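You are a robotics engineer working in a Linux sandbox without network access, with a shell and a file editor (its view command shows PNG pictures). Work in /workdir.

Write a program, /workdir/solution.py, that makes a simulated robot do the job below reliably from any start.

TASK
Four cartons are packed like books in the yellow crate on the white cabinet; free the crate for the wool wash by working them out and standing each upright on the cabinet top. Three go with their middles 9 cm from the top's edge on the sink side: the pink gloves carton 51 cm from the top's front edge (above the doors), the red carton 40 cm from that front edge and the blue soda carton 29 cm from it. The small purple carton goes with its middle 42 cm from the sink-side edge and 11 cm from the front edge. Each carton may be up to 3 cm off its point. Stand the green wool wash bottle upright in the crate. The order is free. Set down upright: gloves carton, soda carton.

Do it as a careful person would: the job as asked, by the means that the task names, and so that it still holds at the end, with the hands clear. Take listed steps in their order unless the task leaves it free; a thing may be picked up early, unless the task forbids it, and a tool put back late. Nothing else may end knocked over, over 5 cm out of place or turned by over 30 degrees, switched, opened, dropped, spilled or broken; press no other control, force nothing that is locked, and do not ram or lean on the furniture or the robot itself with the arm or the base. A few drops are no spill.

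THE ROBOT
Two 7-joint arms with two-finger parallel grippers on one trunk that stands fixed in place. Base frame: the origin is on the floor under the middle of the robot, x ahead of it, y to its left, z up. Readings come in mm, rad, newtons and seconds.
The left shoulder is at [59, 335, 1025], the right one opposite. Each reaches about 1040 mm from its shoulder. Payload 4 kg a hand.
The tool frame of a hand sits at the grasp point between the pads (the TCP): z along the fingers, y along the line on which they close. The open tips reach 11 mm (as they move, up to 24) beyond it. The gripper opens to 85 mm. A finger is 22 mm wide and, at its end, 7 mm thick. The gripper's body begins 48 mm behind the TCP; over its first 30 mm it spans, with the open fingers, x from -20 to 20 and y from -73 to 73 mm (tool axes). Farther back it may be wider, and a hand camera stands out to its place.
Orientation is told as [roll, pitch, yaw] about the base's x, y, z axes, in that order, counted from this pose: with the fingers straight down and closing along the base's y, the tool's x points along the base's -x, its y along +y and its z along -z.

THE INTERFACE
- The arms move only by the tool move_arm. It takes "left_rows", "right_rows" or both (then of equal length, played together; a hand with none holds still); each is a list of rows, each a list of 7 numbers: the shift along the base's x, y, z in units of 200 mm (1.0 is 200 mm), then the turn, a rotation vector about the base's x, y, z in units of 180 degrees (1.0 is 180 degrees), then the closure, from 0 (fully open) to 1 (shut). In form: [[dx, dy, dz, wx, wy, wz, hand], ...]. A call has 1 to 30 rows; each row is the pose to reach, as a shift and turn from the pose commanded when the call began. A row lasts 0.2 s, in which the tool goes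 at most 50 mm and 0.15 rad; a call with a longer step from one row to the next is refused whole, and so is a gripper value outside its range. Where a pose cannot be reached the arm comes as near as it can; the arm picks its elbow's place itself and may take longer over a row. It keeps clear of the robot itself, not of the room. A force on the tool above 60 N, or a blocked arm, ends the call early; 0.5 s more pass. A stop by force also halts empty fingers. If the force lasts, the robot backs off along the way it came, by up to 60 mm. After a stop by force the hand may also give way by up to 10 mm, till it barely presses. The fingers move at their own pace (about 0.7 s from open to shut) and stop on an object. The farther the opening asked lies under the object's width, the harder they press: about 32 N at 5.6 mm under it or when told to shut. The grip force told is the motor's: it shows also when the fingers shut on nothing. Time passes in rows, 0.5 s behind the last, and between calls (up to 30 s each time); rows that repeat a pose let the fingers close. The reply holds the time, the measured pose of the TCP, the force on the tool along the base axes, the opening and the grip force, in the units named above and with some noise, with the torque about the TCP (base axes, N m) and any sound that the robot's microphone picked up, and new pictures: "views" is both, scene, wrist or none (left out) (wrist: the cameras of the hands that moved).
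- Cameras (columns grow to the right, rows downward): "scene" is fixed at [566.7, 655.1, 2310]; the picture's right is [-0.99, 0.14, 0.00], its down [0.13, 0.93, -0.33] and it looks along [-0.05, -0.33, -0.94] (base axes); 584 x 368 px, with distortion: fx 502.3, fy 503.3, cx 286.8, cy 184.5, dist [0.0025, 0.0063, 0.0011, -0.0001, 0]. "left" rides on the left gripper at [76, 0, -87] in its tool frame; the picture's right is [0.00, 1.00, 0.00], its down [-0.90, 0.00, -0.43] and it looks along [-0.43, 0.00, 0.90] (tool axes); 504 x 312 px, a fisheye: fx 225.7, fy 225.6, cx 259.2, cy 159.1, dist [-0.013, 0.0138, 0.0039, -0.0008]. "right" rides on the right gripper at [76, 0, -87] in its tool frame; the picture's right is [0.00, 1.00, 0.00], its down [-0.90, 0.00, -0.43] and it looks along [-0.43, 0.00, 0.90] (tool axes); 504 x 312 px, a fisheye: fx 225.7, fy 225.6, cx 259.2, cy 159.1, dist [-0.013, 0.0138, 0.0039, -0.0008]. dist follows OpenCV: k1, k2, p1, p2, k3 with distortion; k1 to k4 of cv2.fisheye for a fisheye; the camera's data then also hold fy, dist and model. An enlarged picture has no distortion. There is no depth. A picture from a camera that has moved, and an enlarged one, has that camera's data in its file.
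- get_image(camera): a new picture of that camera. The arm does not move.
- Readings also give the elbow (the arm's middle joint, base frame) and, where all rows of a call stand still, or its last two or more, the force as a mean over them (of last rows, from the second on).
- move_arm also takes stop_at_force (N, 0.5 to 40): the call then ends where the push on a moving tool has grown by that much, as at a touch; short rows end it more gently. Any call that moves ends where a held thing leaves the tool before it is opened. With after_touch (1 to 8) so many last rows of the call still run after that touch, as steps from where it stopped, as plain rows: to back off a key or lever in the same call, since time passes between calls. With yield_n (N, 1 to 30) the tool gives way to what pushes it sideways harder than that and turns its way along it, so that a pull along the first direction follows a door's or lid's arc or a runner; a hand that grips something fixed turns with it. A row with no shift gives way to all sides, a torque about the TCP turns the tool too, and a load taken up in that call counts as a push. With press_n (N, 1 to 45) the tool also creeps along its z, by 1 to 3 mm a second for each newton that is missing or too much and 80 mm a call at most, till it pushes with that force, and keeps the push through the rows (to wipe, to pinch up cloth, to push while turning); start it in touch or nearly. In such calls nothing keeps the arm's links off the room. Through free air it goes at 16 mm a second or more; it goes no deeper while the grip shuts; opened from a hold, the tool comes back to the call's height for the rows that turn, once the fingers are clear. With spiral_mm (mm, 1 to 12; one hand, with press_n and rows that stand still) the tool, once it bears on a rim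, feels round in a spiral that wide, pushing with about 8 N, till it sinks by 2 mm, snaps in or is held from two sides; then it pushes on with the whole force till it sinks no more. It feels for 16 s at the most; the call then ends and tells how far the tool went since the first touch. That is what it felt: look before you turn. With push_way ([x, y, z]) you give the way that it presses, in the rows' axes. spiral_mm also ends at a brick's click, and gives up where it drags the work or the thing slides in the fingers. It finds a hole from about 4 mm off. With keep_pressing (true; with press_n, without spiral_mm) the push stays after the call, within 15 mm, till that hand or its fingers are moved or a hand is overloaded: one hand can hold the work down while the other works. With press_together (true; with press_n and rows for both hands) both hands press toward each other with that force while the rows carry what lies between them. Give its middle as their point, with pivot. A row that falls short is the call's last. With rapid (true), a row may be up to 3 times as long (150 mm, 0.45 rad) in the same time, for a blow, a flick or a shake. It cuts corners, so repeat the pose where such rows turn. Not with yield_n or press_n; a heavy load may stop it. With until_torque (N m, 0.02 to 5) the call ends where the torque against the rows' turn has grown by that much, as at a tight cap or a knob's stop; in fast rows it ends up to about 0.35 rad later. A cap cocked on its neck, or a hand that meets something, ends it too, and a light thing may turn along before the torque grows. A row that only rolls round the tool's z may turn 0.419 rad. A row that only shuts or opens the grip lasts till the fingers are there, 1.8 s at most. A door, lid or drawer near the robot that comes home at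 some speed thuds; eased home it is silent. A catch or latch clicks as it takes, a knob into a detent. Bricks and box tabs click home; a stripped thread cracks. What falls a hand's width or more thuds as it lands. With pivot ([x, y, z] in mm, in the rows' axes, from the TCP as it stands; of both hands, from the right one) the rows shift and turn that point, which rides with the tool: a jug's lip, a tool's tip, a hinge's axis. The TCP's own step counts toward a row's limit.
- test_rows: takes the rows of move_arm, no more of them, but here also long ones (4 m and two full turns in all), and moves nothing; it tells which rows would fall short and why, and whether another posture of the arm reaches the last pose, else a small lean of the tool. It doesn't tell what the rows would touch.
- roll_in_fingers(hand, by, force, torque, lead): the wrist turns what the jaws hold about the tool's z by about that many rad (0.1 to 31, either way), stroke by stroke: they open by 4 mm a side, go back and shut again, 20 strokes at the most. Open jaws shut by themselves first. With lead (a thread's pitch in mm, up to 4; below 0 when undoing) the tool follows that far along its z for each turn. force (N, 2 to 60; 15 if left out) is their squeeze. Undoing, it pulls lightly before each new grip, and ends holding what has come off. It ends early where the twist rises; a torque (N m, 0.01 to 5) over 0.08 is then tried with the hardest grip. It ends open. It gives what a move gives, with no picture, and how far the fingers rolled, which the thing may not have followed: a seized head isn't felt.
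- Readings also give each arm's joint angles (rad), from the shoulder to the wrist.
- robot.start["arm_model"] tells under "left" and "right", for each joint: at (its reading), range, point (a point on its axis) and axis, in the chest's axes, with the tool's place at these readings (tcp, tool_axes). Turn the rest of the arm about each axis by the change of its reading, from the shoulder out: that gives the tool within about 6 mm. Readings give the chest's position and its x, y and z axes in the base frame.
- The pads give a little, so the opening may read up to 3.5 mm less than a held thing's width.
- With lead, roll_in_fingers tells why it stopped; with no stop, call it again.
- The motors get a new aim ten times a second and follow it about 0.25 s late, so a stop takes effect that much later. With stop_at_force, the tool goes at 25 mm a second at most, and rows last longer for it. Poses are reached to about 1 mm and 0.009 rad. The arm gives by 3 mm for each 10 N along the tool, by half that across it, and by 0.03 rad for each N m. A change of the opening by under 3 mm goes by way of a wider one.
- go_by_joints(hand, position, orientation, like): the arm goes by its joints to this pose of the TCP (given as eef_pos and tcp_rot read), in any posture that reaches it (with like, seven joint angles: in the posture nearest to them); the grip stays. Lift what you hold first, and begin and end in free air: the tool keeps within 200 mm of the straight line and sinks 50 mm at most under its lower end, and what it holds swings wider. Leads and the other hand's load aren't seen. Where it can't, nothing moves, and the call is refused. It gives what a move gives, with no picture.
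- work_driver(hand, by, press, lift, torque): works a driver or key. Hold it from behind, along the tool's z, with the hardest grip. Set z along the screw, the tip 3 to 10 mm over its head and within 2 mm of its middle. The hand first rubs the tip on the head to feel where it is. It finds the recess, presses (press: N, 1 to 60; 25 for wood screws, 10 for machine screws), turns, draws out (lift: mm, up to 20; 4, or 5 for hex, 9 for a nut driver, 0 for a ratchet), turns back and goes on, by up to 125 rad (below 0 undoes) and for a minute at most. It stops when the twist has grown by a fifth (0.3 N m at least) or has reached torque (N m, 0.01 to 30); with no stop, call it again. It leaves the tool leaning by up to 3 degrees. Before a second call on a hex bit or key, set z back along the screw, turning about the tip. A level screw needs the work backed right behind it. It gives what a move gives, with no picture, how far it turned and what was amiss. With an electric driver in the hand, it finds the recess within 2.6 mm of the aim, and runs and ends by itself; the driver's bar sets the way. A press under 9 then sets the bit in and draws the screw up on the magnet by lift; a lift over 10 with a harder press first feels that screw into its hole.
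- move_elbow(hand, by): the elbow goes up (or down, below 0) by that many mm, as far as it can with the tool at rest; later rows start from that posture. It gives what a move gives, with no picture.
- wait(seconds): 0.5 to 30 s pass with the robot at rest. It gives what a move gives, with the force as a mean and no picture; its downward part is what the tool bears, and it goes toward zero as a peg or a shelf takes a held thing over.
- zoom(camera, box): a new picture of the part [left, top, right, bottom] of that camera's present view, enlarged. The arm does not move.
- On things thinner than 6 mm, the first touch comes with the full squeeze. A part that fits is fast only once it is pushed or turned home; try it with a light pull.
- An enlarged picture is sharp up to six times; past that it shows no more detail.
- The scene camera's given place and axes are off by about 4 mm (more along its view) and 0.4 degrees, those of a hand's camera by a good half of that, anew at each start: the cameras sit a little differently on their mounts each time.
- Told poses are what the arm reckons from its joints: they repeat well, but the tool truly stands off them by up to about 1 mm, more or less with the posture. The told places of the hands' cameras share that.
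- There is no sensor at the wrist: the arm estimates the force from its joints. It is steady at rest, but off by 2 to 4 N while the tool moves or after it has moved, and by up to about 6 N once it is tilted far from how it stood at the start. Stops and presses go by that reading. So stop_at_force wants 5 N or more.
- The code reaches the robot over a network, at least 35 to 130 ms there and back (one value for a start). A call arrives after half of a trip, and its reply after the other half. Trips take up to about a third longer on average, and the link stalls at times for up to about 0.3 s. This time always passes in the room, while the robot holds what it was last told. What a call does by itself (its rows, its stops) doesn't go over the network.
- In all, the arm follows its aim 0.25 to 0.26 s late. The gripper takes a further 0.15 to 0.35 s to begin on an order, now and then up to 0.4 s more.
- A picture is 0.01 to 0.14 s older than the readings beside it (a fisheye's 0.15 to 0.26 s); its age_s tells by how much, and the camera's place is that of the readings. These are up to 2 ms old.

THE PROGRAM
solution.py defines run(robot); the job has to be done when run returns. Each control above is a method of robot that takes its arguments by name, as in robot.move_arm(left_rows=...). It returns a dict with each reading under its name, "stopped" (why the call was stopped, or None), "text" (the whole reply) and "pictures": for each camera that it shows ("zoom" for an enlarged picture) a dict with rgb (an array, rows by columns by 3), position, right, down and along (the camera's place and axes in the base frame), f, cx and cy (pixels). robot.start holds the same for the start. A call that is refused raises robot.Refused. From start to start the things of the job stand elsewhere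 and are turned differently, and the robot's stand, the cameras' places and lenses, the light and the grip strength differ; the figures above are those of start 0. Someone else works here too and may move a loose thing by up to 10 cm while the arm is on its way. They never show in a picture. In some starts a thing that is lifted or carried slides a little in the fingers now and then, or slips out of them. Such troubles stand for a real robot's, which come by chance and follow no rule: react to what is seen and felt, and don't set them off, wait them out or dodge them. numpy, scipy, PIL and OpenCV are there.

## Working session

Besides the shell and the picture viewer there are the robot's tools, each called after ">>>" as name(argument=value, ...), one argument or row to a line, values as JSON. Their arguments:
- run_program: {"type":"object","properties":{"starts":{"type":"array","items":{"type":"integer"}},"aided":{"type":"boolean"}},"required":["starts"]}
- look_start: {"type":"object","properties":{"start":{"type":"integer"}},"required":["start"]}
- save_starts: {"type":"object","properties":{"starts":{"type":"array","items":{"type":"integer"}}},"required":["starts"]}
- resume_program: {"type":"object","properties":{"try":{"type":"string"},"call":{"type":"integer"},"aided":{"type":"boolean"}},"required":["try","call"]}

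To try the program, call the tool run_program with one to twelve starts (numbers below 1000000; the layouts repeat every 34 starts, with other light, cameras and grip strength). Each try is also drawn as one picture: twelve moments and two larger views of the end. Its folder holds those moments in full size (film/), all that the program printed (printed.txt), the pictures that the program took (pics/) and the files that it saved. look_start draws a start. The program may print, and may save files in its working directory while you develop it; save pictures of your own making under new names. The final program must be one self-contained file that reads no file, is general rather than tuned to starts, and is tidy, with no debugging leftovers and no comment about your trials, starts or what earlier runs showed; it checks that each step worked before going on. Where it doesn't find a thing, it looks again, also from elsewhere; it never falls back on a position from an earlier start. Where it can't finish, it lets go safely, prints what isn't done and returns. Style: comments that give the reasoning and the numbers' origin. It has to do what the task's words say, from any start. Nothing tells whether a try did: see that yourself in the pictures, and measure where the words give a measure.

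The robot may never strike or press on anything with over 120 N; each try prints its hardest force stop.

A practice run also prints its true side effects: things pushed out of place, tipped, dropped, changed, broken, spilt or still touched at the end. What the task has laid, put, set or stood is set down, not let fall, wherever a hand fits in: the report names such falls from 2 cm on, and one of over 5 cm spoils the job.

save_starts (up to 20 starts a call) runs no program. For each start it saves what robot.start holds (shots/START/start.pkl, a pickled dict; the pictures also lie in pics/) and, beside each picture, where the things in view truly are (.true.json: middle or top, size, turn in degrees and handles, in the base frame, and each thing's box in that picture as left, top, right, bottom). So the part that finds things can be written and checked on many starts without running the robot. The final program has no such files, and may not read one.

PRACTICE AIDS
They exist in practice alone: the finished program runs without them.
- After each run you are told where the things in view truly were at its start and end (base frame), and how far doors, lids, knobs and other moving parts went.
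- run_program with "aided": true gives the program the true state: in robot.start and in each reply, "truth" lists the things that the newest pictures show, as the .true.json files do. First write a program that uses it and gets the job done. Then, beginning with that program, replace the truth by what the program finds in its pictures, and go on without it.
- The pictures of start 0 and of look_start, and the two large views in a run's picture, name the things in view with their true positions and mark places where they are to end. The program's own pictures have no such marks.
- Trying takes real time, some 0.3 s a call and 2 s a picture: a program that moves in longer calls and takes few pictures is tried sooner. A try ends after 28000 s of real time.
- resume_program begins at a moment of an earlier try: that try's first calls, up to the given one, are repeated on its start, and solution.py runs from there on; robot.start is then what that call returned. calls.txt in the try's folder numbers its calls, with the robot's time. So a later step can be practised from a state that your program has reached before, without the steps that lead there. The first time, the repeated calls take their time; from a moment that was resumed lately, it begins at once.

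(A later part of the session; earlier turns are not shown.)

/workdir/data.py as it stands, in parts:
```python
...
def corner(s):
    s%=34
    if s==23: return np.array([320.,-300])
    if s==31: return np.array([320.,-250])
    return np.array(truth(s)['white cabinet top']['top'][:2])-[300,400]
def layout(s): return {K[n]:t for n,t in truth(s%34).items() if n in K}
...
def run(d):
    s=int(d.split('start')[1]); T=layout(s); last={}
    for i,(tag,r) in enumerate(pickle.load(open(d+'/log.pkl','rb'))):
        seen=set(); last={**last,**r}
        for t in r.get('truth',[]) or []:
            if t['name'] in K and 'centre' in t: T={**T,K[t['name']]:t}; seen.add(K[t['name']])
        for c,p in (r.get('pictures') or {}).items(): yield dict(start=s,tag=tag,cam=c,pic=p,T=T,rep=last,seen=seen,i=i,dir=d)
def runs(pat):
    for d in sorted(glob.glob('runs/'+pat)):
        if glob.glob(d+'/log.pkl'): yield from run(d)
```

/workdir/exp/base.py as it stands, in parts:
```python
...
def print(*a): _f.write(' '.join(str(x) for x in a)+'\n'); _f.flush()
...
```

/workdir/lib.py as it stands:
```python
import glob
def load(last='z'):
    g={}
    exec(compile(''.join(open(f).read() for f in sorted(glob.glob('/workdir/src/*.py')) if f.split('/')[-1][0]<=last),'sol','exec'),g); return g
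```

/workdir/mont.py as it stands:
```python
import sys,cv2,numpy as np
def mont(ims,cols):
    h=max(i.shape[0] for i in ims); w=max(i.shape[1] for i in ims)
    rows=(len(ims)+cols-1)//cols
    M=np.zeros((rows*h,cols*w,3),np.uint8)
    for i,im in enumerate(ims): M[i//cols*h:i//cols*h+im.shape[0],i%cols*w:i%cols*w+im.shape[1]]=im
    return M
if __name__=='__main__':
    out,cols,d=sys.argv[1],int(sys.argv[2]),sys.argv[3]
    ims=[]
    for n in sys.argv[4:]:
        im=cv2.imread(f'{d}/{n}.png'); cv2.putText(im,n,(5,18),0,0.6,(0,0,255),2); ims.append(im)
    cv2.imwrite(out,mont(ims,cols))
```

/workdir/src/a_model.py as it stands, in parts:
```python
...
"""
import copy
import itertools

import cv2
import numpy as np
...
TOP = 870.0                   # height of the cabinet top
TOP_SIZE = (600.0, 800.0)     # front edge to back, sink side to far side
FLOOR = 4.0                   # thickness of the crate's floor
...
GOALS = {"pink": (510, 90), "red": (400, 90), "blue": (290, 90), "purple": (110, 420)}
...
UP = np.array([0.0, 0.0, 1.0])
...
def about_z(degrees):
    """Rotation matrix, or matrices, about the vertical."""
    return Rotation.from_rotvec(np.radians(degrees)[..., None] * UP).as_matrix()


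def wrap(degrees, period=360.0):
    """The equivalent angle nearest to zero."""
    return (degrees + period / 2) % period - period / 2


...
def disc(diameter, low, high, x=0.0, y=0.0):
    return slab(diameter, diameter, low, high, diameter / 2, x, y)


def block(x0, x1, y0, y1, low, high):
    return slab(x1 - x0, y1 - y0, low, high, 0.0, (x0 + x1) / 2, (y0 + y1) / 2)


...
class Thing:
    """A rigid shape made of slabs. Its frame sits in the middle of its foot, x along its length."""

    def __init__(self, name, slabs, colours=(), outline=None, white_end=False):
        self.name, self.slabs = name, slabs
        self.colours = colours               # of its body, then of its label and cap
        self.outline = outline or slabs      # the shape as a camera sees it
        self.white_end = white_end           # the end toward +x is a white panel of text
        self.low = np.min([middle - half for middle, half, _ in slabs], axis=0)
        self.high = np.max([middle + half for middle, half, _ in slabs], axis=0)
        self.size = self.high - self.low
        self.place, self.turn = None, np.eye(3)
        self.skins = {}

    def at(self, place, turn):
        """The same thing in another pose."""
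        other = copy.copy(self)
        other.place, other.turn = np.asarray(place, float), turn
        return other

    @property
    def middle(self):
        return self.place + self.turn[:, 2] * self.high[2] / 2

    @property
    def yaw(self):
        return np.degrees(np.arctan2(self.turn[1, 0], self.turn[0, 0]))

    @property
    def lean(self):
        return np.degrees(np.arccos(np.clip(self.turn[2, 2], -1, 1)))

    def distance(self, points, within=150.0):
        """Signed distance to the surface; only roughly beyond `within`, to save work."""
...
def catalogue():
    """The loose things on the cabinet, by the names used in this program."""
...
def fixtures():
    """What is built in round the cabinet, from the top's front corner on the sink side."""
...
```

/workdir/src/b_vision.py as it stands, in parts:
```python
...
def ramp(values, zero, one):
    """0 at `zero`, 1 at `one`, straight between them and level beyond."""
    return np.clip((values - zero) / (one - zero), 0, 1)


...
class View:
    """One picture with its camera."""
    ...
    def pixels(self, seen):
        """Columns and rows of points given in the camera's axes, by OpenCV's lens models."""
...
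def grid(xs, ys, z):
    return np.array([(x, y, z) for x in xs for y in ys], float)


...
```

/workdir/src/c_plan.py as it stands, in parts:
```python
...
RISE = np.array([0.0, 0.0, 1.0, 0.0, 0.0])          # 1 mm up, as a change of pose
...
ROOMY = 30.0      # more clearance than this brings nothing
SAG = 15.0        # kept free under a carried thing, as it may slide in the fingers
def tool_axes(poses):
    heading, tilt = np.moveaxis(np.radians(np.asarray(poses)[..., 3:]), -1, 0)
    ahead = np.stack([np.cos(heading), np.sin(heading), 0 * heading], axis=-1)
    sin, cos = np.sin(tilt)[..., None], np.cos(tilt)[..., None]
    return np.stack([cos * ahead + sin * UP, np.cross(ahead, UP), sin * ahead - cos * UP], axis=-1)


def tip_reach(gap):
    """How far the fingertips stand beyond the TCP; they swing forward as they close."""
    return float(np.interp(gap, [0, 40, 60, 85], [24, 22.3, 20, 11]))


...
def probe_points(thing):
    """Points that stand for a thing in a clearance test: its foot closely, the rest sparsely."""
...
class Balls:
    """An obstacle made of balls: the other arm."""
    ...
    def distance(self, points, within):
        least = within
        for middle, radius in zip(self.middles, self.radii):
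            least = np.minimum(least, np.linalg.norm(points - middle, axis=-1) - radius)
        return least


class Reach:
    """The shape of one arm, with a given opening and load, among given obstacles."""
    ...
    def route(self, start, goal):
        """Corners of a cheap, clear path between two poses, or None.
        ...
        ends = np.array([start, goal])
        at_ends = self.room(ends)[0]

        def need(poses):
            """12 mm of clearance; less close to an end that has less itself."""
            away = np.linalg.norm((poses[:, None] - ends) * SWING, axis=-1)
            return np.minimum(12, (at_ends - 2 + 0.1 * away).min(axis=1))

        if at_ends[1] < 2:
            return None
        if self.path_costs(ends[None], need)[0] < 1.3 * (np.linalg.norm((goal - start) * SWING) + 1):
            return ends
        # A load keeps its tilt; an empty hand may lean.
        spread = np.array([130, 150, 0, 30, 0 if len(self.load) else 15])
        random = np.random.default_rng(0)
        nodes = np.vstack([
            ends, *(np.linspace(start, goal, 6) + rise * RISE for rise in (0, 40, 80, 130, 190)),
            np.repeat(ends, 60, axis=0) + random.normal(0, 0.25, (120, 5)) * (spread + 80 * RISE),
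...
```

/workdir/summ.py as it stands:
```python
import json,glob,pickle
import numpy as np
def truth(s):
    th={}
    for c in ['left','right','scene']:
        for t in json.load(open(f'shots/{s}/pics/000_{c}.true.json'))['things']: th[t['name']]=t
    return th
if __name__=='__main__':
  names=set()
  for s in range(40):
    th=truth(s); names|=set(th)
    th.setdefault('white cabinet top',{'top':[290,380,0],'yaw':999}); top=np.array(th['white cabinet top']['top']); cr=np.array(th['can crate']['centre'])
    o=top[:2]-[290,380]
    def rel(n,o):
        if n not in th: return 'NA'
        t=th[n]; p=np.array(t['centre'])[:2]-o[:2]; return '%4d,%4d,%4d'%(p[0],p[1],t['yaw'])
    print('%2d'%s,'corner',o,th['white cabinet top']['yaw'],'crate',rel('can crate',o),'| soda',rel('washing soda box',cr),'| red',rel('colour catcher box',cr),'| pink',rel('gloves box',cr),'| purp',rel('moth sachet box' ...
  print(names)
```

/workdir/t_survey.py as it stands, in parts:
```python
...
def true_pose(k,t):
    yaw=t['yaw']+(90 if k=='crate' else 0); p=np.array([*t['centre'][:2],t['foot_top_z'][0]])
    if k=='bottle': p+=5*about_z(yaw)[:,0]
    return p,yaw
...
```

```bash
cd /workdir && sed -i 's/white_end/carton/g' src/*.py && python3 - <<'E'
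p='src/a_model.py'; s=open(p).read()
s=s.replace("        self.carton = carton           # the end toward +x is a white panel of text","        self.carton = carton                 # a carton's end toward +x is a white panel of text")
s=s.replace("import copy\nimport itertools\n","import copy\nimport itertools\nfrom collections import Counter, namedtuple\n")
s=s.replace('''    @property
    def yaw(self):''','''    @property
    def top(self):
        return self.place + self.turn[:, 2] * self.high[2]

    @property
    def yaw(self):''')
open(p,'w').write(s)
p='src/c_plan.py'; s=open(p).read()
s=s.replace("        if at_ends[1] < 2:\n","        if at_ends[1] < 2 or at_ends[0] < -15:\n")
open(p,'w').write(s)
E
cat > src/d_world.py <<'E'
# ------------------------------------------------------------ grasps and plans

COLLAR = 48.0            # width of the collar under the wool wash's cap, where it is held
COLLAR_DEPTH = 53.0      # from the cap's top to just under that collar

Aim = namedtuple("Aim", "spots costs askew")     # where a thing may go, and at which heading
Plan = namedtuple("Plan", "cost side grasp depth release")


def grip_width(thing):
    return thing.size[1] if thing.carton else COLLAR


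def open_width(thing):
    """The opening on the way in: room for the cameras' error, yet slim among the neighbours."""
    return grip_width(thing) + (20 if thing.carton else 30)


def full_depth(thing, tilt):
    """How far under a thing's top the pads go: a carton must stay clear of the fingers' links."""
    if not thing.carton:
        return COLLAR_DEPTH
    return min(40.0, 49 * np.cos(np.radians(tilt)) - 9 * np.sin(np.radians(tilt)))


def grasp_pose(thing, heading, tilt, depth):
    """The pose with the pads over the thing's middle and their lowest corner `depth` under its top."""
    if thing.carton:
        heading += wrap(thing.yaw - heading, 180)
    tip, sin, cos = tip_reach(grip_width(thing)), np.sin(np.radians(tilt)), np.cos(np.radians(tilt))
    # The part of a pad that bears lies round a point 14 mm from the tip; a pad is 22 mm wide.
    x, y, z = thing.top - (tip - 14) * sin * about_z(heading)[:, 0]
    return np.array([x, y, z - depth + tip * cos + 11 * sin, heading, tilt])


def backed(poses, distance):
    """The poses drawn back along the fingers."""
    moved = np.array(poses)
    moved[..., :3] -= distance * tool_axes(poses)[..., 2]
    return moved


def stand_off(thing, poses):
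    """Where the open fingers are just clear: above a carton, in front of the bottle's cap."""
    return poses + 55 * RISE if thing.carton else backed(poses, 65)


def look_pose(thing, pose):
    """From here the hand's camera has the thing and its surroundings in view."""
    return backed(stand_off(thing, pose), 80) + 20 * RISE


def in_tool(pose, points):
    return (points - pose[:3]) @ tool_axes(pose)


def carried(thing, grasp, pose):
    """Where a thing taken at one pose of the hand is at another."""
    turn = tool_axes(pose) @ tool_axes(grasp).T
    return thing.at(pose[:3] + turn @ (thing.place - grasp[:3]), turn @ thing.turn)


def tightness(clear, spare):
    """A cost for a pose at which the hand works; infinite where it would touch or can't reach."""
    cost = 400 / (np.maximum(clear, 0) + 4) + 8 * ramp(spare, 35, 0)
    return np.where((clear > 2) & (spare > 0), cost, np.inf)


class World:
    """Where everything is thought to be, and what the arms could do there."""

    def __init__(self, shoulders):
        self.shoulders = shoulders
        self.things = catalogue()
        self.top = Thing("top", [block(0, TOP_SIZE[0], 0, TOP_SIZE[1], -200, 0)])
        # The robot's own camera mast, and the beam that carries its arms.
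        self.fixed = [Thing("robot", [disc(80, 0, 1900), block(-100, 130, -470, 470, 0, 900)])
                      .at(np.zeros(3), np.eye(3))]

    def set_top(self, corner, turn):
        self.top = self.top.at(corner, turn)
        self.fixed = self.fixed[:1] + [fixture.at(corner, turn) for fixture in fixtures()]

    def on_top(self, from_front, from_sink):
        return self.top.place + self.top.turn @ [from_front, from_sink, 0.0]

    def others(self, key):
        return [thing for name, thing in self.things.items() if name != key and thing.place is not None]

    def obstacles(self, key=None, shut_crate=False):
        """All but one thing. To a load in transit the crate is a solid block."""
        found = self.fixed + self.others(key)
        if shut_crate:
            found = [Thing(thing.name, thing.outline).at(thing.place, thing.turn) for thing in found]
        return found

    def in_crate(self, points):
        crate = self.things["crate"]
        return np.all(np.abs((points - crate.place) @ crate.turn)[..., :2] < crate.high[:2], axis=-1)

    def floor_at(self, points):
        return TOP + FLOOR * self.in_crate(points)

    def miss(self, key):
        """How far a carton's middle is from its point."""
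        return np.linalg.norm((self.things[key].middle - self.on_top(*GOALS[key]))[:2])

    def bearing(self, side, point):
        x, y = (point - self.shoulders[side])[:2]
        return np.degrees(np.arctan2(y, x))

    def goal(self, key):
        """The spots at which the task wants a thing."""
        if key == "bottle":
            crate, offsets = self.things["crate"], grid((-20, 0, 20), (-30, 0, 30), 0)
            return Aim(crate.place + offsets @ crate.turn.T, np.linalg.norm(offsets, axis=1) / 10, None)
        # Up to half of the tolerance may be spent on room; the rest is for the measuring error.
        offsets = np.array([[0, 0, 0]] + [size * about_z(angle)[:, 0] for size, step in ((7, 90), (14, 45))
                                          for angle in np.arange(0.0, 360, step)])
        # The points in the row are closer together than the cartons are long, so the two nearer
        # ones stand askew like parked cars, which also leaves room for the fingers between them.
        return Aim(self.on_top(*GOALS[key]) + offsets, np.linalg.norm(offsets, axis=1) ** 2 / 25,
                   65 if key in ("red", "blue") else None)

    def out_of_the_way(self):
        """Spots for the wool wash that are close to it, but well back from the cartons' row."""
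        offsets = grid(range(380, 561, 20), range(240, 321, 20), 0)
        spots = self.top.place + offsets @ self.top.turn.T
        return Aim(spots, np.linalg.norm(spots - self.things["bottle"].place, axis=1) / 25
                   + 8 * ramp(offsets[:, 1], 280, 230), None)

    def finger_room(self, key, side, gap, poses):
        """The open hand's clearance from all but the thing. Closing tips reach further, so both count."""
        return np.min([Reach(self.shoulders[side], width, self.obstacles(key)).room(poses)[0]
                       for width in (gap, grip_width(self.things[key]))], axis=0)

    def grasps(self, key):
        """Ways to take an upright thing: cost, side, pose and depth of each."""
        thing, found = self.things[key], []
        packed = thing.carton and self.in_crate(thing.place)
        for side, shoulder in self.shoulders.items():
            bearing = self.bearing(side, thing.place)
            if thing.carton:
                ways = itertools.product([bearing], range(0, 60, 5))
            else:
                ways = itertools.product(bearing + np.arange(-40, 41, 10), range(40, 91, 10))
            poses = np.array([grasp_pose(thing, *way, full_depth(thing, way[1])) for way in ways])
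            arm = Reach(shoulder, open_width(thing), self.obstacles(key))
            # In the crate the neighbours only limit the depth, but the arm must be able to lift high.
            clear, spare = np.minimum(arm.room(stand_off(thing, poses)), arm.room(poses + packed * 200 * RISE))
            costs = (tightness(clear, spare) + 0.06 * np.abs(poses[:, 3] - bearing)
                     + 0.15 * np.abs(poses[:, 4] - (10 if thing.carton else 60)))
            for index in np.argsort(costs)[:min(12, np.isfinite(costs).sum())]:
                depth = full_depth(thing, poses[index, 4])
                rises = np.arange(0, depth - 11 if packed else 1)
                free = self.finger_room(key, side, open_width(thing), poses[index] + np.outer(rises, RISE)) > 3.5
                if free.any():
                    rise = rises[free][0]
                    found.append((costs[index] - 0.5 * min(depth - rise, 32), side,
                                  poses[index] + rise * RISE, depth - rise))
        return found

    def release(self, key, side, hold, aim):
        """The cost and pose of the best way to stand a thing, held at the given pose, on an aim."""
        thing = self.things[key]
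        bearing = self.bearing(side, aim.spots[np.argmin(aim.costs)])
        headings = bearing - np.sign(self.shoulders[side][1]) * np.arange(-40, 81, 10)
        points = probe_points(thing)
        foot = np.append(thing.place[:2], points[:, 2].min())
        poses = np.array([[*(np.append(spot[:2], self.floor_at(spot))
                             + about_z(heading - hold[3]) @ (hold[:3] - foot)), heading, hold[4]]
                          for spot in aim.spots for heading in headings])
        # The load's foot is raised, so that what it is to stand on doesn't count as in the way.
        points[:, 2] = np.maximum(points[:, 2], foot[2] + ROOMY + FLOOR)
        shape = self.shoulders[side], open_width(thing) - 6, self.obstacles(key)
        loaded = Reach(*shape, in_tool(hold, points))
        costs = tightness(*np.min([loaded.room(poses), loaded.room(poses + 45 * RISE),
                                   Reach(*shape).room(stand_off(thing, poses))], axis=0))
        costs += np.repeat(aim.costs, len(headings))
        if aim.askew:
            costs += 0.3 * np.abs(np.abs(poses[:, 3]) - aim.askew)
        else:
            costs += 0.06 * np.abs(poses[:, 3] - bearing)
        return costs.min(), poses[np.argmin(costs)]

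    def plans(self, key, aim):
        """Ways to take a thing and stand it on an aim, the cheapest first."""
        found = []
        for cost, side, grasp, depth in self.grasps(key):
            more, release = self.release(key, side, grasp, aim)
            if np.isfinite(more):
                found.append(Plan(cost + more, side, grasp, depth, release))
        return sorted(found, key=lambda plan: plan.cost)

    def bottle_in_the_way(self, keys):
        """Whether the wool wash costs one of these cartons the room it needs at its point."""
        trial = copy.copy(self)
        trial.things = dict(self.things)
        for key in keys:
            plans = trial.plans(key, trial.goal(key))
            if not plans:
                return self.things["bottle"].distance(self.on_top(*GOALS[key])[None] + 50 * UP)[0] < 120
            _, side, grasp, _, release = plans[0]
            thing = trial.things[key] = carried(trial.things[key], grasp, release)
            arm = Reach(self.shoulders[side], open_width(thing), [self.things["bottle"]],
                        in_tool(release, probe_points(thing)))
            if arm.room(np.array([release, stand_off(thing, release)]))[0].min() < 15:
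                return True
        return False

    def loosening(self, key, side, hold, depth):
        """For a carton held by its very top: the sideways shift that makes most room for slim-set
        fingers to go `depth` deeper, or None if no shift is enough."""
        thing = self.things[key]
        shifts = np.outer(sorted(range(-14, 15), key=abs), np.append(tool_axes(hold)[:, 1], [0, 0]))
        points = probe_points(thing)
        points[:, 2] = np.maximum(points[:, 2], thing.place[2] + 20)
        play = np.min([other.distance(points + shifts[:, None, :3]).min(axis=1)
                       for other in self.others(key)], axis=0)
        room = np.minimum(self.finger_room(key, side, grip_width(thing) + 5, hold + shifts - depth * RISE), 3)
        room[play < min(1, play[0])] = -np.inf
        # A neighbour that is only brushed by a finger leans a little and comes back.
        return shifts[np.argmax(room)] if room.max() > -3 else None

    def free_route(self, side, gap, start, goal, other_arm):
        return Reach(self.shoulders[side], gap, self.obstacles() + [other_arm]).route(start, goal)

    def carry_route(self, key, side, hold, release, other_arm):
        """A path for a held thing that starts straight up and ends straight above the release."""
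        thing = self.things[key]
        points = probe_points(thing)
        points[:, 2] -= SAG * ((points - thing.place) @ thing.turn[:, 2] < 1)
        shape = self.shoulders[side], grip_width(thing)
        obstacles, load = self.obstacles(key, shut_crate=True), in_tool(hold, points)
        ends = []
        for pose in (hold, release):
            # In the crate the way is straight up or down, past the rim and the other cartons.
            beside = [other for other in obstacles if self.in_crate(pose[:3]) and self.in_crate(other.place)]
            poses = pose + np.arange(0, 260, 3)[:, None] * RISE
            ends.append(poses[np.argmax(Reach(*shape, beside + [self.top], load).room(poses)[0] > 14)])
        return Reach(*shape, obstacles + [other_arm], load, self.top).route(*ends)


E
cat > t_plan.py <<'E'
import lib,sys,time; globals().update(lib.load('d'))
from data import *
from t_survey import true_pose
SH={'left':np.array([59,335,1025.]),'right':np.array([59,-335,1025.])}
far=Balls(np.array([[0,0,-1000.]]),[1])
def world(s):
    W=World(SH); W.set_top(np.append(corner(s),TOP),np.eye(3))
    for k,t in layout(s).items(): p,y=true_pose(k,t); W.things[k]=W.things[k].at(p,about_z(wrap(y,180)))
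    return W
def do(W,k,aim,out):
    plans=W.plans(k,aim)
    for i,p in enumerate(plans[:4]):
        r=W.carry_route(k,p.side,p.grasp,p.release,far)
        if r is not None: break
    else: out.append(f'{k} FAIL({len(plans)})'); return
    th=W.things[k]; pts=probe_points(th); arm=Reach(SH[p.side],grip_width(th),W.obstacles(k,True),in_tool(p.grasp,pts))
    lk=Reach(SH[p.side],open_width(th),W.obstacles()).room(look_pose(th,p.grasp)[None])[0][0]
    x=''
    if k=='blue': sh=W.loosening(k,p.side,p.grasp,full_depth(th,p.grasp[4])-p.depth); x=' s%s'%(None if sh is None else int(sh[1]))
    P=np.vstack([np.linspace(a,b,20) for a,b in zip(r,r[1:])]); mc=arm.room(P)[0].min(); W.things[k]=carried(th,p.grasp,p.release)
    out.append('%s%s %s t%d a%d>%d d%d c%d/%d m%d h%d%s'%(k[:3],'*'*i,p.side[0],p.grasp[4],p.grasp[3],p.release[3],p.depth,lk,mc,W.miss(k) if k in GOALS else 0,(r[:,2]-p.grasp[2]).max(),x))
if __name__=='__main__':
  for s in eval(sys.argv[1]):
    W=world(s); t0=time.time(); out=[]
    if W.bottle_in_the_way(['pink','blue','red']): do(W,'bottle',W.out_of_the_way(),out)
    for k in ['pink','blue','red','purple','bottle']: do(W,k,W.goal(k),out)
    print(s,'%ds'%(time.time()-t0),'|'.join(out),flush=True)
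E
(python3 t_plan.py "range(0,34,2)" > /tmp/p0.txt & python3 t_plan.py "range(1,34,2)" > /tmp/p1.txt; wait); sort -n /tmp/p0.txt /tmp/p1.txt
```

```text
0 8s pin r t35 a0>12 d27 c30/25 m0 h186|blu r t25 a0>67 d17 c30/30 m0 h209 s12|red r t35 a0>64 d34 c30/20 m7 h129|pur l t15 a0>-3 d40 c30/24 m7 h132|bot r t60 a18>41 d53 c30/2 m0 h140
1 8s pin r t40 a0>12 d27 c30/30 m0 h192|blu r t20 a0>67 d24 c30/17 m0 h196 s5|red r t35 a0>64 d34 c30/20 m7 h232|pur l t15 a0>-13 d40 c30/29 m7 h133|bot r t60 a22>40 d53 c30/28 m0 h138
2 7s pin r t40 a0>12 d27 c30/30 m0 h186|blu r t25 a0>67 d17 c30/30 m0 h209 s12|red r t35 a0>64 d34 c30/20 m7 h139|pur l t15 a0>-3 d40 c30/24 m7 h132|bot r t60 a27>41 d53 c30/29 m0 h137
3 7s pin r t40 a0>32 d27 c30/24 m7 h186|blu r t20 a0>67 d17 c30/30 m0 h201 s12|red r t40 a0>74 d31 c30/24 m7 h140|pur r t10 a0>53 d40 c30/30 m0 h135|bot r t60 a20>36 d53 c30/15 m0 h140
4 7s pin r t35 a0>12 d27 c30/27 m7 h186|blu r t25 a0>67 d25 c30/18 m0 h198 s0|red r t35 a0>64 d34 c30/18 m7 h142|pur r t10 a0>53 d40 c30/30 m0 h140|bot r t60 a17>37 d53 c30/8 m0 h152
5 7s pin r t45 a0>12 d27 c30/30 m0 h186|blu r t30 a0>66 d17 c30/30 m0 h213 s12|red r t40 a0>63 d31 c30/20 m7 h245|pur l t20 a0>-11 d40 c30/27 m7 h133|bot r t60 a24>37 d53 c30/26 m0 h146
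6 11s bot r t60 a19>46 d53 c30/30 m0 h53|pin r t40 a0>12 d27 c30/30 m0 h192|blu r t20 a0>67 d23 c30/14 m0 h209 s9|red r t35 a0>64 d34 c30/20 m7 h137|pur r t10 a0>53 d40 c30/30 m0 h131|bot r t60 a45>25 d53 c30/18 m0 h136
7 6s pin r t45 a0>15 d27 c30/30 m0 h192|blu r t20 a0>60 d17 c30/30 m0 h195 s12|red r t40 a0>67 d31 c30/19 m7 h153|pur r t15 a0>52 d40 c30/29 m0 h134|bottle FAIL(0)
8 7s pin r t45 a0>8 d27 c30/30 m0 h186|blu r t20 a0>61 d24 c30/17 m0 h205 s5|red r t45 a0>69 d28 c30/25 m7 h230|pur r t10 a0>27 d40 c30/28 m0 h133|bot r t60 a18>30 d53 c30/27 m0 h147
9 7s pin r t40 a0>12 d27 c30/30 m0 h192|blu r t20 a0>67 d17 c30/27 m0 h193 s12|red r t35 a0>64 d34 c30/20 m7 h214|pur r t10 a0>23 d40 c30/28 m0 h133|bot r t60 a23>39 d53 c30/21 m0 h159
10 6s pin r t55 a0>14 d20 c30/30 m0 h192|blu r t45 a0>69 d22 c30/24 m0 h205 s3|red r t55 a0>66 d20 c30/19 m7 h129|pur r t20 a0>49 d40 c30/28 m0 h135|bot r t80 a25>15 d53 c30/19 m0 h139
11 6s pin r t45 a0>8 d27 c30/30 m0 h186|blu r t25 a0>61 d23 c30/15 m0 h205 s8|red r t45 a0>69 d28 c30/26 m7 h138|pur r t10 a0>17 d40 c30/30 m0 h133|bot r t70 a23>51 d53 c30/10 m0 h136
12 7s pin r t40 a0>12 d27 c30/30 m0 h192|blu r t15 a0>67 d23 c30/24 m0 h199 s10|red r t35 a0>64 d34 c30/20 m7 h229|pur r t10 a0>53 d40 c30/30 m0 h131|bot r t60 a55>25 d53 c30/22 m0 h218
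13 7s pin r t40 a0>12 d27 c30/30 m0 h192|blu r t20 a0>67 d23 c30/27 m0 h198 s11|red r t35 a0>64 d34 c30/20 m7 h246|pur r t10 a0>13 d40 c30/30 m0 h133|bot r t60 a27>39 d53 c30/30 m0 h142
14 7s pin r t40 a0>19 d27 c30/30 m0 h192|blu l t20 a0>-65 d17 c30/30 m0 h212 s12|red r t25 a0>52 d40 c30/17 m7 h142|pur l t15 a0>-9 d40 c30/29 m0 h140|bot l t50 a-2>-40 d53 c15/9 m0 h151
15 6s pin r t45 a0>8 d27 c30/30 m0 h192|blu r t15 a0>61 d23 c30/27 m0 h211 s11|red r t45 a0>69 d28 c30/20 m7 h137|pur r t10 a0>47 d40 c30/30 m0 h131|bot r t70 a21>-3 d53 c30/0 m0 h136
16 7s pin r t45 a0>12 d27 c30/30 m0 h192|blu r t15 a0>66 d17 c30/30 m0 h195 s12|red r t40 a0>63 d31 c30/20 m7 h155|pur r t10 a0>50 d40 c30/30 m0 h134|bot r t70 a47>2 d53 c30/23 m0 h231
17 7s pin r t40 a0>9 d27 c30/30 m0 h192|blu r t15 a0>62 d25 c30/18 m0 h198 s0|red r t35 a0>70 d34 c30/18 m7 h144|pur r t10 a0>30 d40 c30/30 m0 h133|bot r t60 a21>33 d53 c30/30 m0 h136
18 7s pin r t45 a0>28 d27 c30/30 m0 h192|blu r t20 a0>61 d17 c30/30 m0 h197 s12|red r t45 a0>69 d28 c30/24 m7 h227|pur r t10 a0>7 d40 c30/30 m7 h133|bot r t60 a17>32 d53 c30/28 m0 h138
19 7s pin r t40 a0>16 d27 c30/30 m0 h186|blu r t35 a0>62 d17 c30/30 m0 h207 s12|red r t35 a0>68 d34 c30/18 m7 h132|pur l t10 a0>-7 d40 c30/17 m7 h134|bot l t60 a2>-36 d53 c30/18 m0 h133
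20 6s pin r t45 a0>8 d27 c30/30 m0 h186|blu r t20 a0>71 d23 c30/27 m0 h201 s11|red r t35 a0>59 d34 c30/17 m7 h212|pur r t10 a0>47 d40 c30/30 m0 h135|bot r t60 a17>28 d53 c30/28 m0 h147
21 5s pin r t40 a0>9 d27 c30/30 m0 h186|blu r t15 a0>62 d17 c30/29 m0 h196 s12|red r t35 a0>70 d34 c30/26 m7 h144|pur r t10 a0>30 d40 c30/29 m0 h133|bottle FAIL(0)
22 7s pin r t45 a0>15 d27 c30/30 m0 h192|blu l t35 a0>-66 d22 c30/14 m0 h202 s9|red r t30 a0>57 d37 c30/19 m7 h137|pur r t15 a0>52 d40 c30/29 m0 h134|bot r t60 a25>37 d53 c30/24 m0 h256
23 6s pin r t40 a0>9 d27 c30/30 m0 h192|blu r t15 a0>62 d25 c30/18 m0 h199 s0|red r t35 a0>70 d34 c30/21 m7 h148|pur r t10 a0>50 d40 c30/30 m0 h131|bot l t60 a6>-54 d53 c30/12 m0 h138
24 7s pin r t40 a0>42 d27 c30/19 m6 h186|blu r t20 a0>67 d17 c30/30 m0 h200 s12|red r t20 a0>64 d40 c30/20 m7 h213|pur r t10 a0>53 d40 c30/28 m0 h145|bot r t60 a20>37 d53 c30/19 m0 h143
25 7s pin r t40 a0>12 d27 c30/30 m0 h186|blu r t20 a0>67 d17 c30/30 m0 h198 s12|red r t35 a0>64 d34 c30/20 m7 h234|pur r t10 a0>13 d40 c30/30 m0 h133|bot r t60 a23>39 d53 c30/26 m0 h142
26 7s pin r t45 a0>12 d27 c30/30 m0 h186|blu r t25 a0>66 d17 c30/30 m0 h202 s12|red r t40 a0>63 d31 c30/15 m7 h140|pur r t10 a0>50 d40 c30/30 m0 h140|bot r t60 a23>34 d53 c30/29 m0 h151
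27 7s pin r t35 a0>22 d27 c30/27 m7 h186|blu r t20 a0>67 d17 c30/30 m0 h203 s12|red r t35 a0>74 d34 c30/23 m7 h149|pur r t10 a0>43 d40 c30/29 m0 h144|bot r t60 a18>38 d53 c30/6 m0 h142
28 7s pin r t40 a0>12 d27 c30/27 m0 h186|blu r t25 a0>67 d17 c30/29 m0 h214 s12|red r t35 a0>64 d34 c30/20 m7 h241|pur l t15 a0>-3 d40 c30/17 m7 h133|bot r t60 a25>41 d53 c30/25 m0 h142
29 7s pin r t40 a0>12 d27 c30/30 m0 h186|blu r t20 a0>67 d17 c30/30 m0 h200 s12|red r t35 a0>64 d34 c30/20 m7 h142|pur r t10 a0>53 d40 c30/28 m0 h145|bot r t60 a13>37 d53 c30/18 m0 h142
30 7s pin r t35 a0>12 d27 c30/30 m7 h186|blu r t25 a0>67 d24 c30/17 m0 h199 s5|red r t35 a0>64 d34 c30/16 m7 h132|pur l t15 a0>-3 d40 c30/17 m7 h133|bot l t60 a-27>-40 d53 c30/30 m0 h156
31 7s pin r t40 a0>12 d27 c30/30 m0 h192|blu r t15 a0>67 d23 c30/24 m0 h203 s10|red r t35 a0>64 d34 c30/20 m7 h136|pur r t10 a0>53 d40 c30/30 m0 h131|bot l t60 a-4>-51 d53 c30/7 m0 h216
32 4s pin l t40 a0>-14 d27 c30/30 m0 h186|blu l t10 a0>-69 d17 c30/30 m7 h201 s12|red l t30 a0>-66 d37 c30/19 m7 h132|pur l t10 a0>19 d40 c30/30 m0 h133|bot l t40 a28>-13 d53 c-34/0 m0 h215
33 6s pin r t40 a0>5 d27 c30/30 m0 h186|blu r t15 a0>67 d17 c30/30 m0 h200 s12|red r t40 a0>66 d31 c30/20 m7 h140|pur r t10 a0>47 d40 c30/30 m0 h148|bot r t60 a32>6 d53 c16/11 m0 h146
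```

```bash
cd /workdir && cat > t_dbg.py <<'E'
from t_plan import *
np.set_printoptions(precision=0,suppress=True,linewidth=200)
def why(arm,pose):
    m,r,sp=arm.shape(pose[None]); o=[]
    for ob in arm.obstacles:
        d=(ob.distance(m,r+ROOMY)-r)[0]
        if d.min()<15: i=d.argmin(); o.append('%s:%d(%s)'%(getattr(ob,'name','arm')[:8],d.min(),'h%d'%i if i<len(arm.hand)-len(arm.load) else 'load' if i<len(arm.hand) else 'arm'))
    return 'sp%d '%sp[0]+' '.join(o)
if __name__=='__main__':
  for s in eval(sys.argv[1]):
    W=world(s); k='bottle'; th=W.things[k]; print(s,th.place-W.top.place)
    for side in SH:
      b=W.bearing(side,th.place); arm=Reach(SH[side],open_width(th),W.obstacles(k)); L=[]
      for h in np.arange(-60,61,10):
        for t in range(40,91,10):
            g=grasp_pose(th,b+h,t,53); c,sp=np.minimum(arm.room(g[None]),arm.room(stand_off(th,g[None])))[:,0]; L.append((c if sp>0 else -99,h,g))
      for c,h,g in sorted(L,key=lambda a:-a[0])[:3]: print(' ',side,h,g[3:],why(arm,g),'|',why(arm,stand_off(th,g)),'|',why(arm,look_pose(th,g)))
E
python3 t_dbg.py "[7,21,32,14,33]"; ls runs/008_start125/pics runs/006_start69/pics | head -80 | tr '\n' ' '
```

```text
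7 [572. 306.   0.]
  left 10 [-5. 60.] sp37 gas pipe:2(h1) bleach j:0(h32) | sp74 bleach j:1(h27) | sp103 bleach j:0(h23)
  left 20 [ 5. 60.] sp21 gas pipe:0(h1) | sp54  | sp77 
  left 40 [25. 90.] sp22 gas pipe:-4(h2) | sp55  | sp86 
  right 0 [27. 90.] sp52 gas pipe:-4(h3) | sp116  | sp190 
  right -10 [17. 80.] sp31 gas pipe:-5(h5) ammonia :2(h34) | sp88 ammonia :4(h32) bleach j:0(h23) | sp151 
  right 0 [27. 80.] sp37 gas pipe:-5(h6) | sp97  | sp163 
21 [578. 292.   0.]
  left 0 [-22.  50.] sp1 gas pipe:8(h1) | sp28  | sp41 wall box:-12(h29)
  left 0 [-22.  60.] sp48 gas pipe:9(h1) bleach j:6(h32) | sp87 bleach j:7(h32) | sp117 bleach j:8(h23)
  left 10 [-12.  60.] sp43 gas pipe:2(h1) | sp80 ammonia :14(h32) | sp108 
  right -30 [-9. 60.] sp7 gas pipe:0(h1) | sp33  | sp47 
  right -20 [ 1. 70.] sp69 gas pipe:-7(h1) ammonia :7(h34) | sp111 ammonia :7(h32) | sp148 
  right -20 [ 1. 60.] sp32 gas pipe:-8(h1) | sp65  | sp87 
32 [564. 407.   0.]
  left 20 [28. 40.] sp0 wall box:8(h34) bleach j:12(h27) | sp7 wall box:7(h12) | sp-3 wall box:-29(h29)
  left 30 [38. 50.] sp27 bleach j:8(h23) | sp40 bleach j:2(h21) | sp38 wall box:-19(h29)
  left 20 [28. 50.] sp48 bleach j:5(h27) | sp67 bleach j:2(h23) | sp70 wall box:-5(h29) bleach j:14(h21)
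  right -60 [-16.  40.] sp-380 bleach j:-4(h27) | sp-383 bleach j:-3(h27) | sp-400 
  right -60 [-16.  50.] sp-356 bleach j:-32(h32) | sp-354 bleach j:-22(h31) | sp-365 bleach j:9(h8)
  right -60 [-16.  60.] sp-335 bleach j:-46(h32) | sp-329 bleach j:-34(h30) | sp-333 bleach j:-17(h11)
14 [560. 305.   0.]
  left 10 [-2. 50.] sp56 gas pipe:11(h1) | sp79  | sp86 
  left -10 [-22.  40.] sp5  | sp15 wall box:7(h25) bleach j:12(h27) | sp7 wall box:-32(h29)
  left 0 [-12.  40.] sp9  | sp20 wall box:7(h25) | sp12 wall box:-27(h29)
  right -10 [21. 80.] sp61 gas pipe:2(h1) ammonia :11(h33) bleach j:14(h23) | sp118 ammonia :13(h32) bleach j:2(h22) | sp180 ammonia :6(h23)
  right -10 [21. 90.] sp75 gas pipe:2(h0) ammonia :4(h33) bleach j:13(h23) | sp137 ammonia :4(h32) bleach j:2(h22) | sp176 ammonia :-10(h23)
  right -10 [21. 70.] sp34 gas pipe:1(h5) | sp83 bleach j:14(h22) | sp131 
33 [576. 357.   0.]
  left 30 [ 9. 60.] sp8 ammonia :14(h33) bleach j:11(h31) | sp33 ammonia :13(h32) bleach j:0(h22) | sp48 
  left 40 [19. 70.] sp2 ammonia :9(h34) bleach j:8(h23) | sp27 ammonia :8(h32) bleach j:0(h23) | sp42 
  left -30 [-51.  60.] sp8 wall:8(h14) switch:12(h22) bleach j:7(h31) | sp33 bleach j:0(h10) | sp48 bleach j:1(h9)
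  right 0 [22. 50.] sp3  | sp29  | sp43 wall box:-10(h29)
  right 10 [32. 60.] sp45 gas pipe:14(h9) | sp82  | sp110 
  right 10 [32. 80.] sp111 gas pipe:14(h9) bleach j:14(h23) | sp168 bleach j:14(h22) | sp216 
runs/006_start69/pics: 000_left.json 000_left.png 000_right.json 000_right.png 000_scene.json 000_scene.png 009_right.json 009_right.png 011_right.json 011_right.png 013_right.json 013_right.png 015_right.json 015_right.png 016_right.json 016_right.png 017_right.json 017_right.png 018_right.json 018_right.png 019_right.json 019_right.png 021_right.json 021_right.png 022_right.json 022_right.png 023_right.json 023_right.png 025_right.json 025_right.png 026_right.json 026_right.png 027_right.json 027_right.png 028_right.json 028_right.png 030_right.json 030_right.png 032_right.json 032_right.png 034_right.json 034_right.png 035_right.json 035_right.png 036_right.json 036_right.png 037_right.json 037_right.png 038_right.json 038_right.png 040_right.json 040_right.png 041_right.json 041_right.png 042_right.json 042_right.png 044_right.json 044_right.png 045_right.json 045_right.png 046_right.json 046_right.png 048_right.json 048_right.png 050_right.json 050_right.png 052_right.json 052_right.png 053_right.json 053_right.png 054_right.json 054_right.png 055_right.json 055_right.png 056_right.json 056_right.png 058_right.json 058_right.png 059_right.json 
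```

```bash
cd /workdir && cat > t_fix.py <<'E'
import lib,sys; globals().update(lib.load('d'))
from data import *
from mont import mont
def wire(im,v,th,k,col):
    for m,h,r in th.slabs:
        c=np.array(list(itertools.product((-1,1),repeat=3)))
        for a,b in itertools.combinations(c,2):
            if (a!=b).sum()==1:
                P=np.linspace(m+a*h,m+b*h,20)@th.turn.T+th.place; u,w=v.pixels((P-v.eye)@v.axes)
                cv2.polylines(im,[np.round(np.stack([(u+.5)*k,(w+.5)*k],1)).astype(np.int32)],False,col,1)
ims=[]
for d in ['runs/006_start69','runs/006_start36','runs/006_start63']:
    X=[x for x in run(d) if (x['tag']=='pre' or x['tag']=='shut') and x['cam']=='right']; X=[X[-3],X[-1]]
    for x in X:
        v=View(x['pic']); k=3; im=cv2.resize(x['pic']['rgb'][...,::-1],None,fx=k,fy=k,interpolation=cv2.INTER_CUBIC); o=np.append(corner(x['start']),TOP)
        f=[f for f in fixtures() if 'pipe' in f.name][0].at(o,np.eye(3)); f.slabs=f.slabs[:2]; wire(im,v,f,k,(0,0,255))
        u,w=v.pixels(((o+[605,235,245])-v.eye)@v.axes); u,w=int(u*k),int(w*k); ims.append(cv2.copyMakeBorder(im,200,200,200,200,0)[w:w+400,u:u+400])
cv2.imwrite('v/fix.png',mont(ims,3))
E
python3 t_fix.py
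```

```text
(no output)
```

View /workdir/v/fix.png

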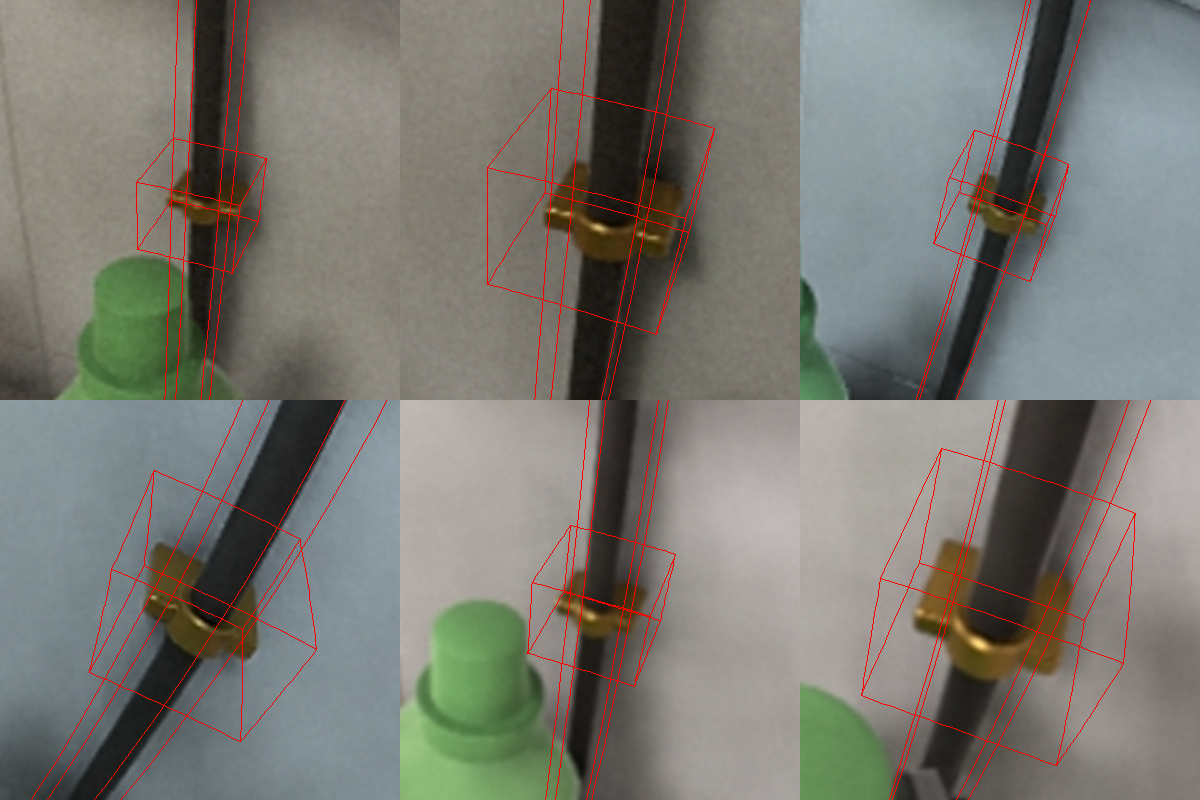

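```bash
cd /workdir && cat > t_fix2.py <<'E'
from t_fix import *
from scipy.optimize import least_squares
obs=[]
for x in runs('006*'):
    if x['cam']!='right' or x['tag'] not in('pre','in','shut','open','away'): continue
    v=View(x['pic']); o=np.append(corner(x['start']),TOP); P=o+[605,235,245]
    if np.linalg.norm(P-v.eye)>380: continue
    u,w=v.pixels((P-v.eye)@v.axes)
    if not(40<u<460 and 30<w<280): continue
    m=((v.hue>25)&(v.hue<55)&(v.saturation>0.5)).astype(np.uint8); r=int(225*45/np.linalg.norm(P-v.eye))
    c=np.zeros_like(m); cv2.circle(c,(int(u),int(w)),r,1,-1); m&=c
    if m.sum()>60: yy,xx=np.nonzero(m); obs.append((v,o,xx.min(),xx.max(),yy.min(),yy.max()))
print(len(obs))
def shape(p):
    u,v,z,hw,hh,r,uf=p; a=np.linspace(0,6.3,16)
    return np.array([[uu,v+s*hw,z+t*hh] for uu in(uf,625) for s in(-1,1) for t in(-1,1)]+[[u+r*np.cos(b),v+r*np.sin(b),z+t*hh] for b in a for t in(-1,1)])
def res(p):
    R=[]
    for v,o,*b in obs:
        u,w=v.pixels((shape(p)+o-v.eye)@v.axes); R+=list(np.array([u.min(),u.max(),w.min(),w.max()],float)-np.array(b)-[-.5,.5,-.5,.5])
    return np.array(R)
s=least_squares(res,[607,235,245,20,5,11,605],loss='soft_l1',diff_step=1e-3); print(s.x.round(1),np.median(abs(s.fun)))
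E
python3 t_fix2.py
```

```text
40
[606.4 234.  236.8  16.5   4.9  11.8 603.2] 1.2957897186279297
```

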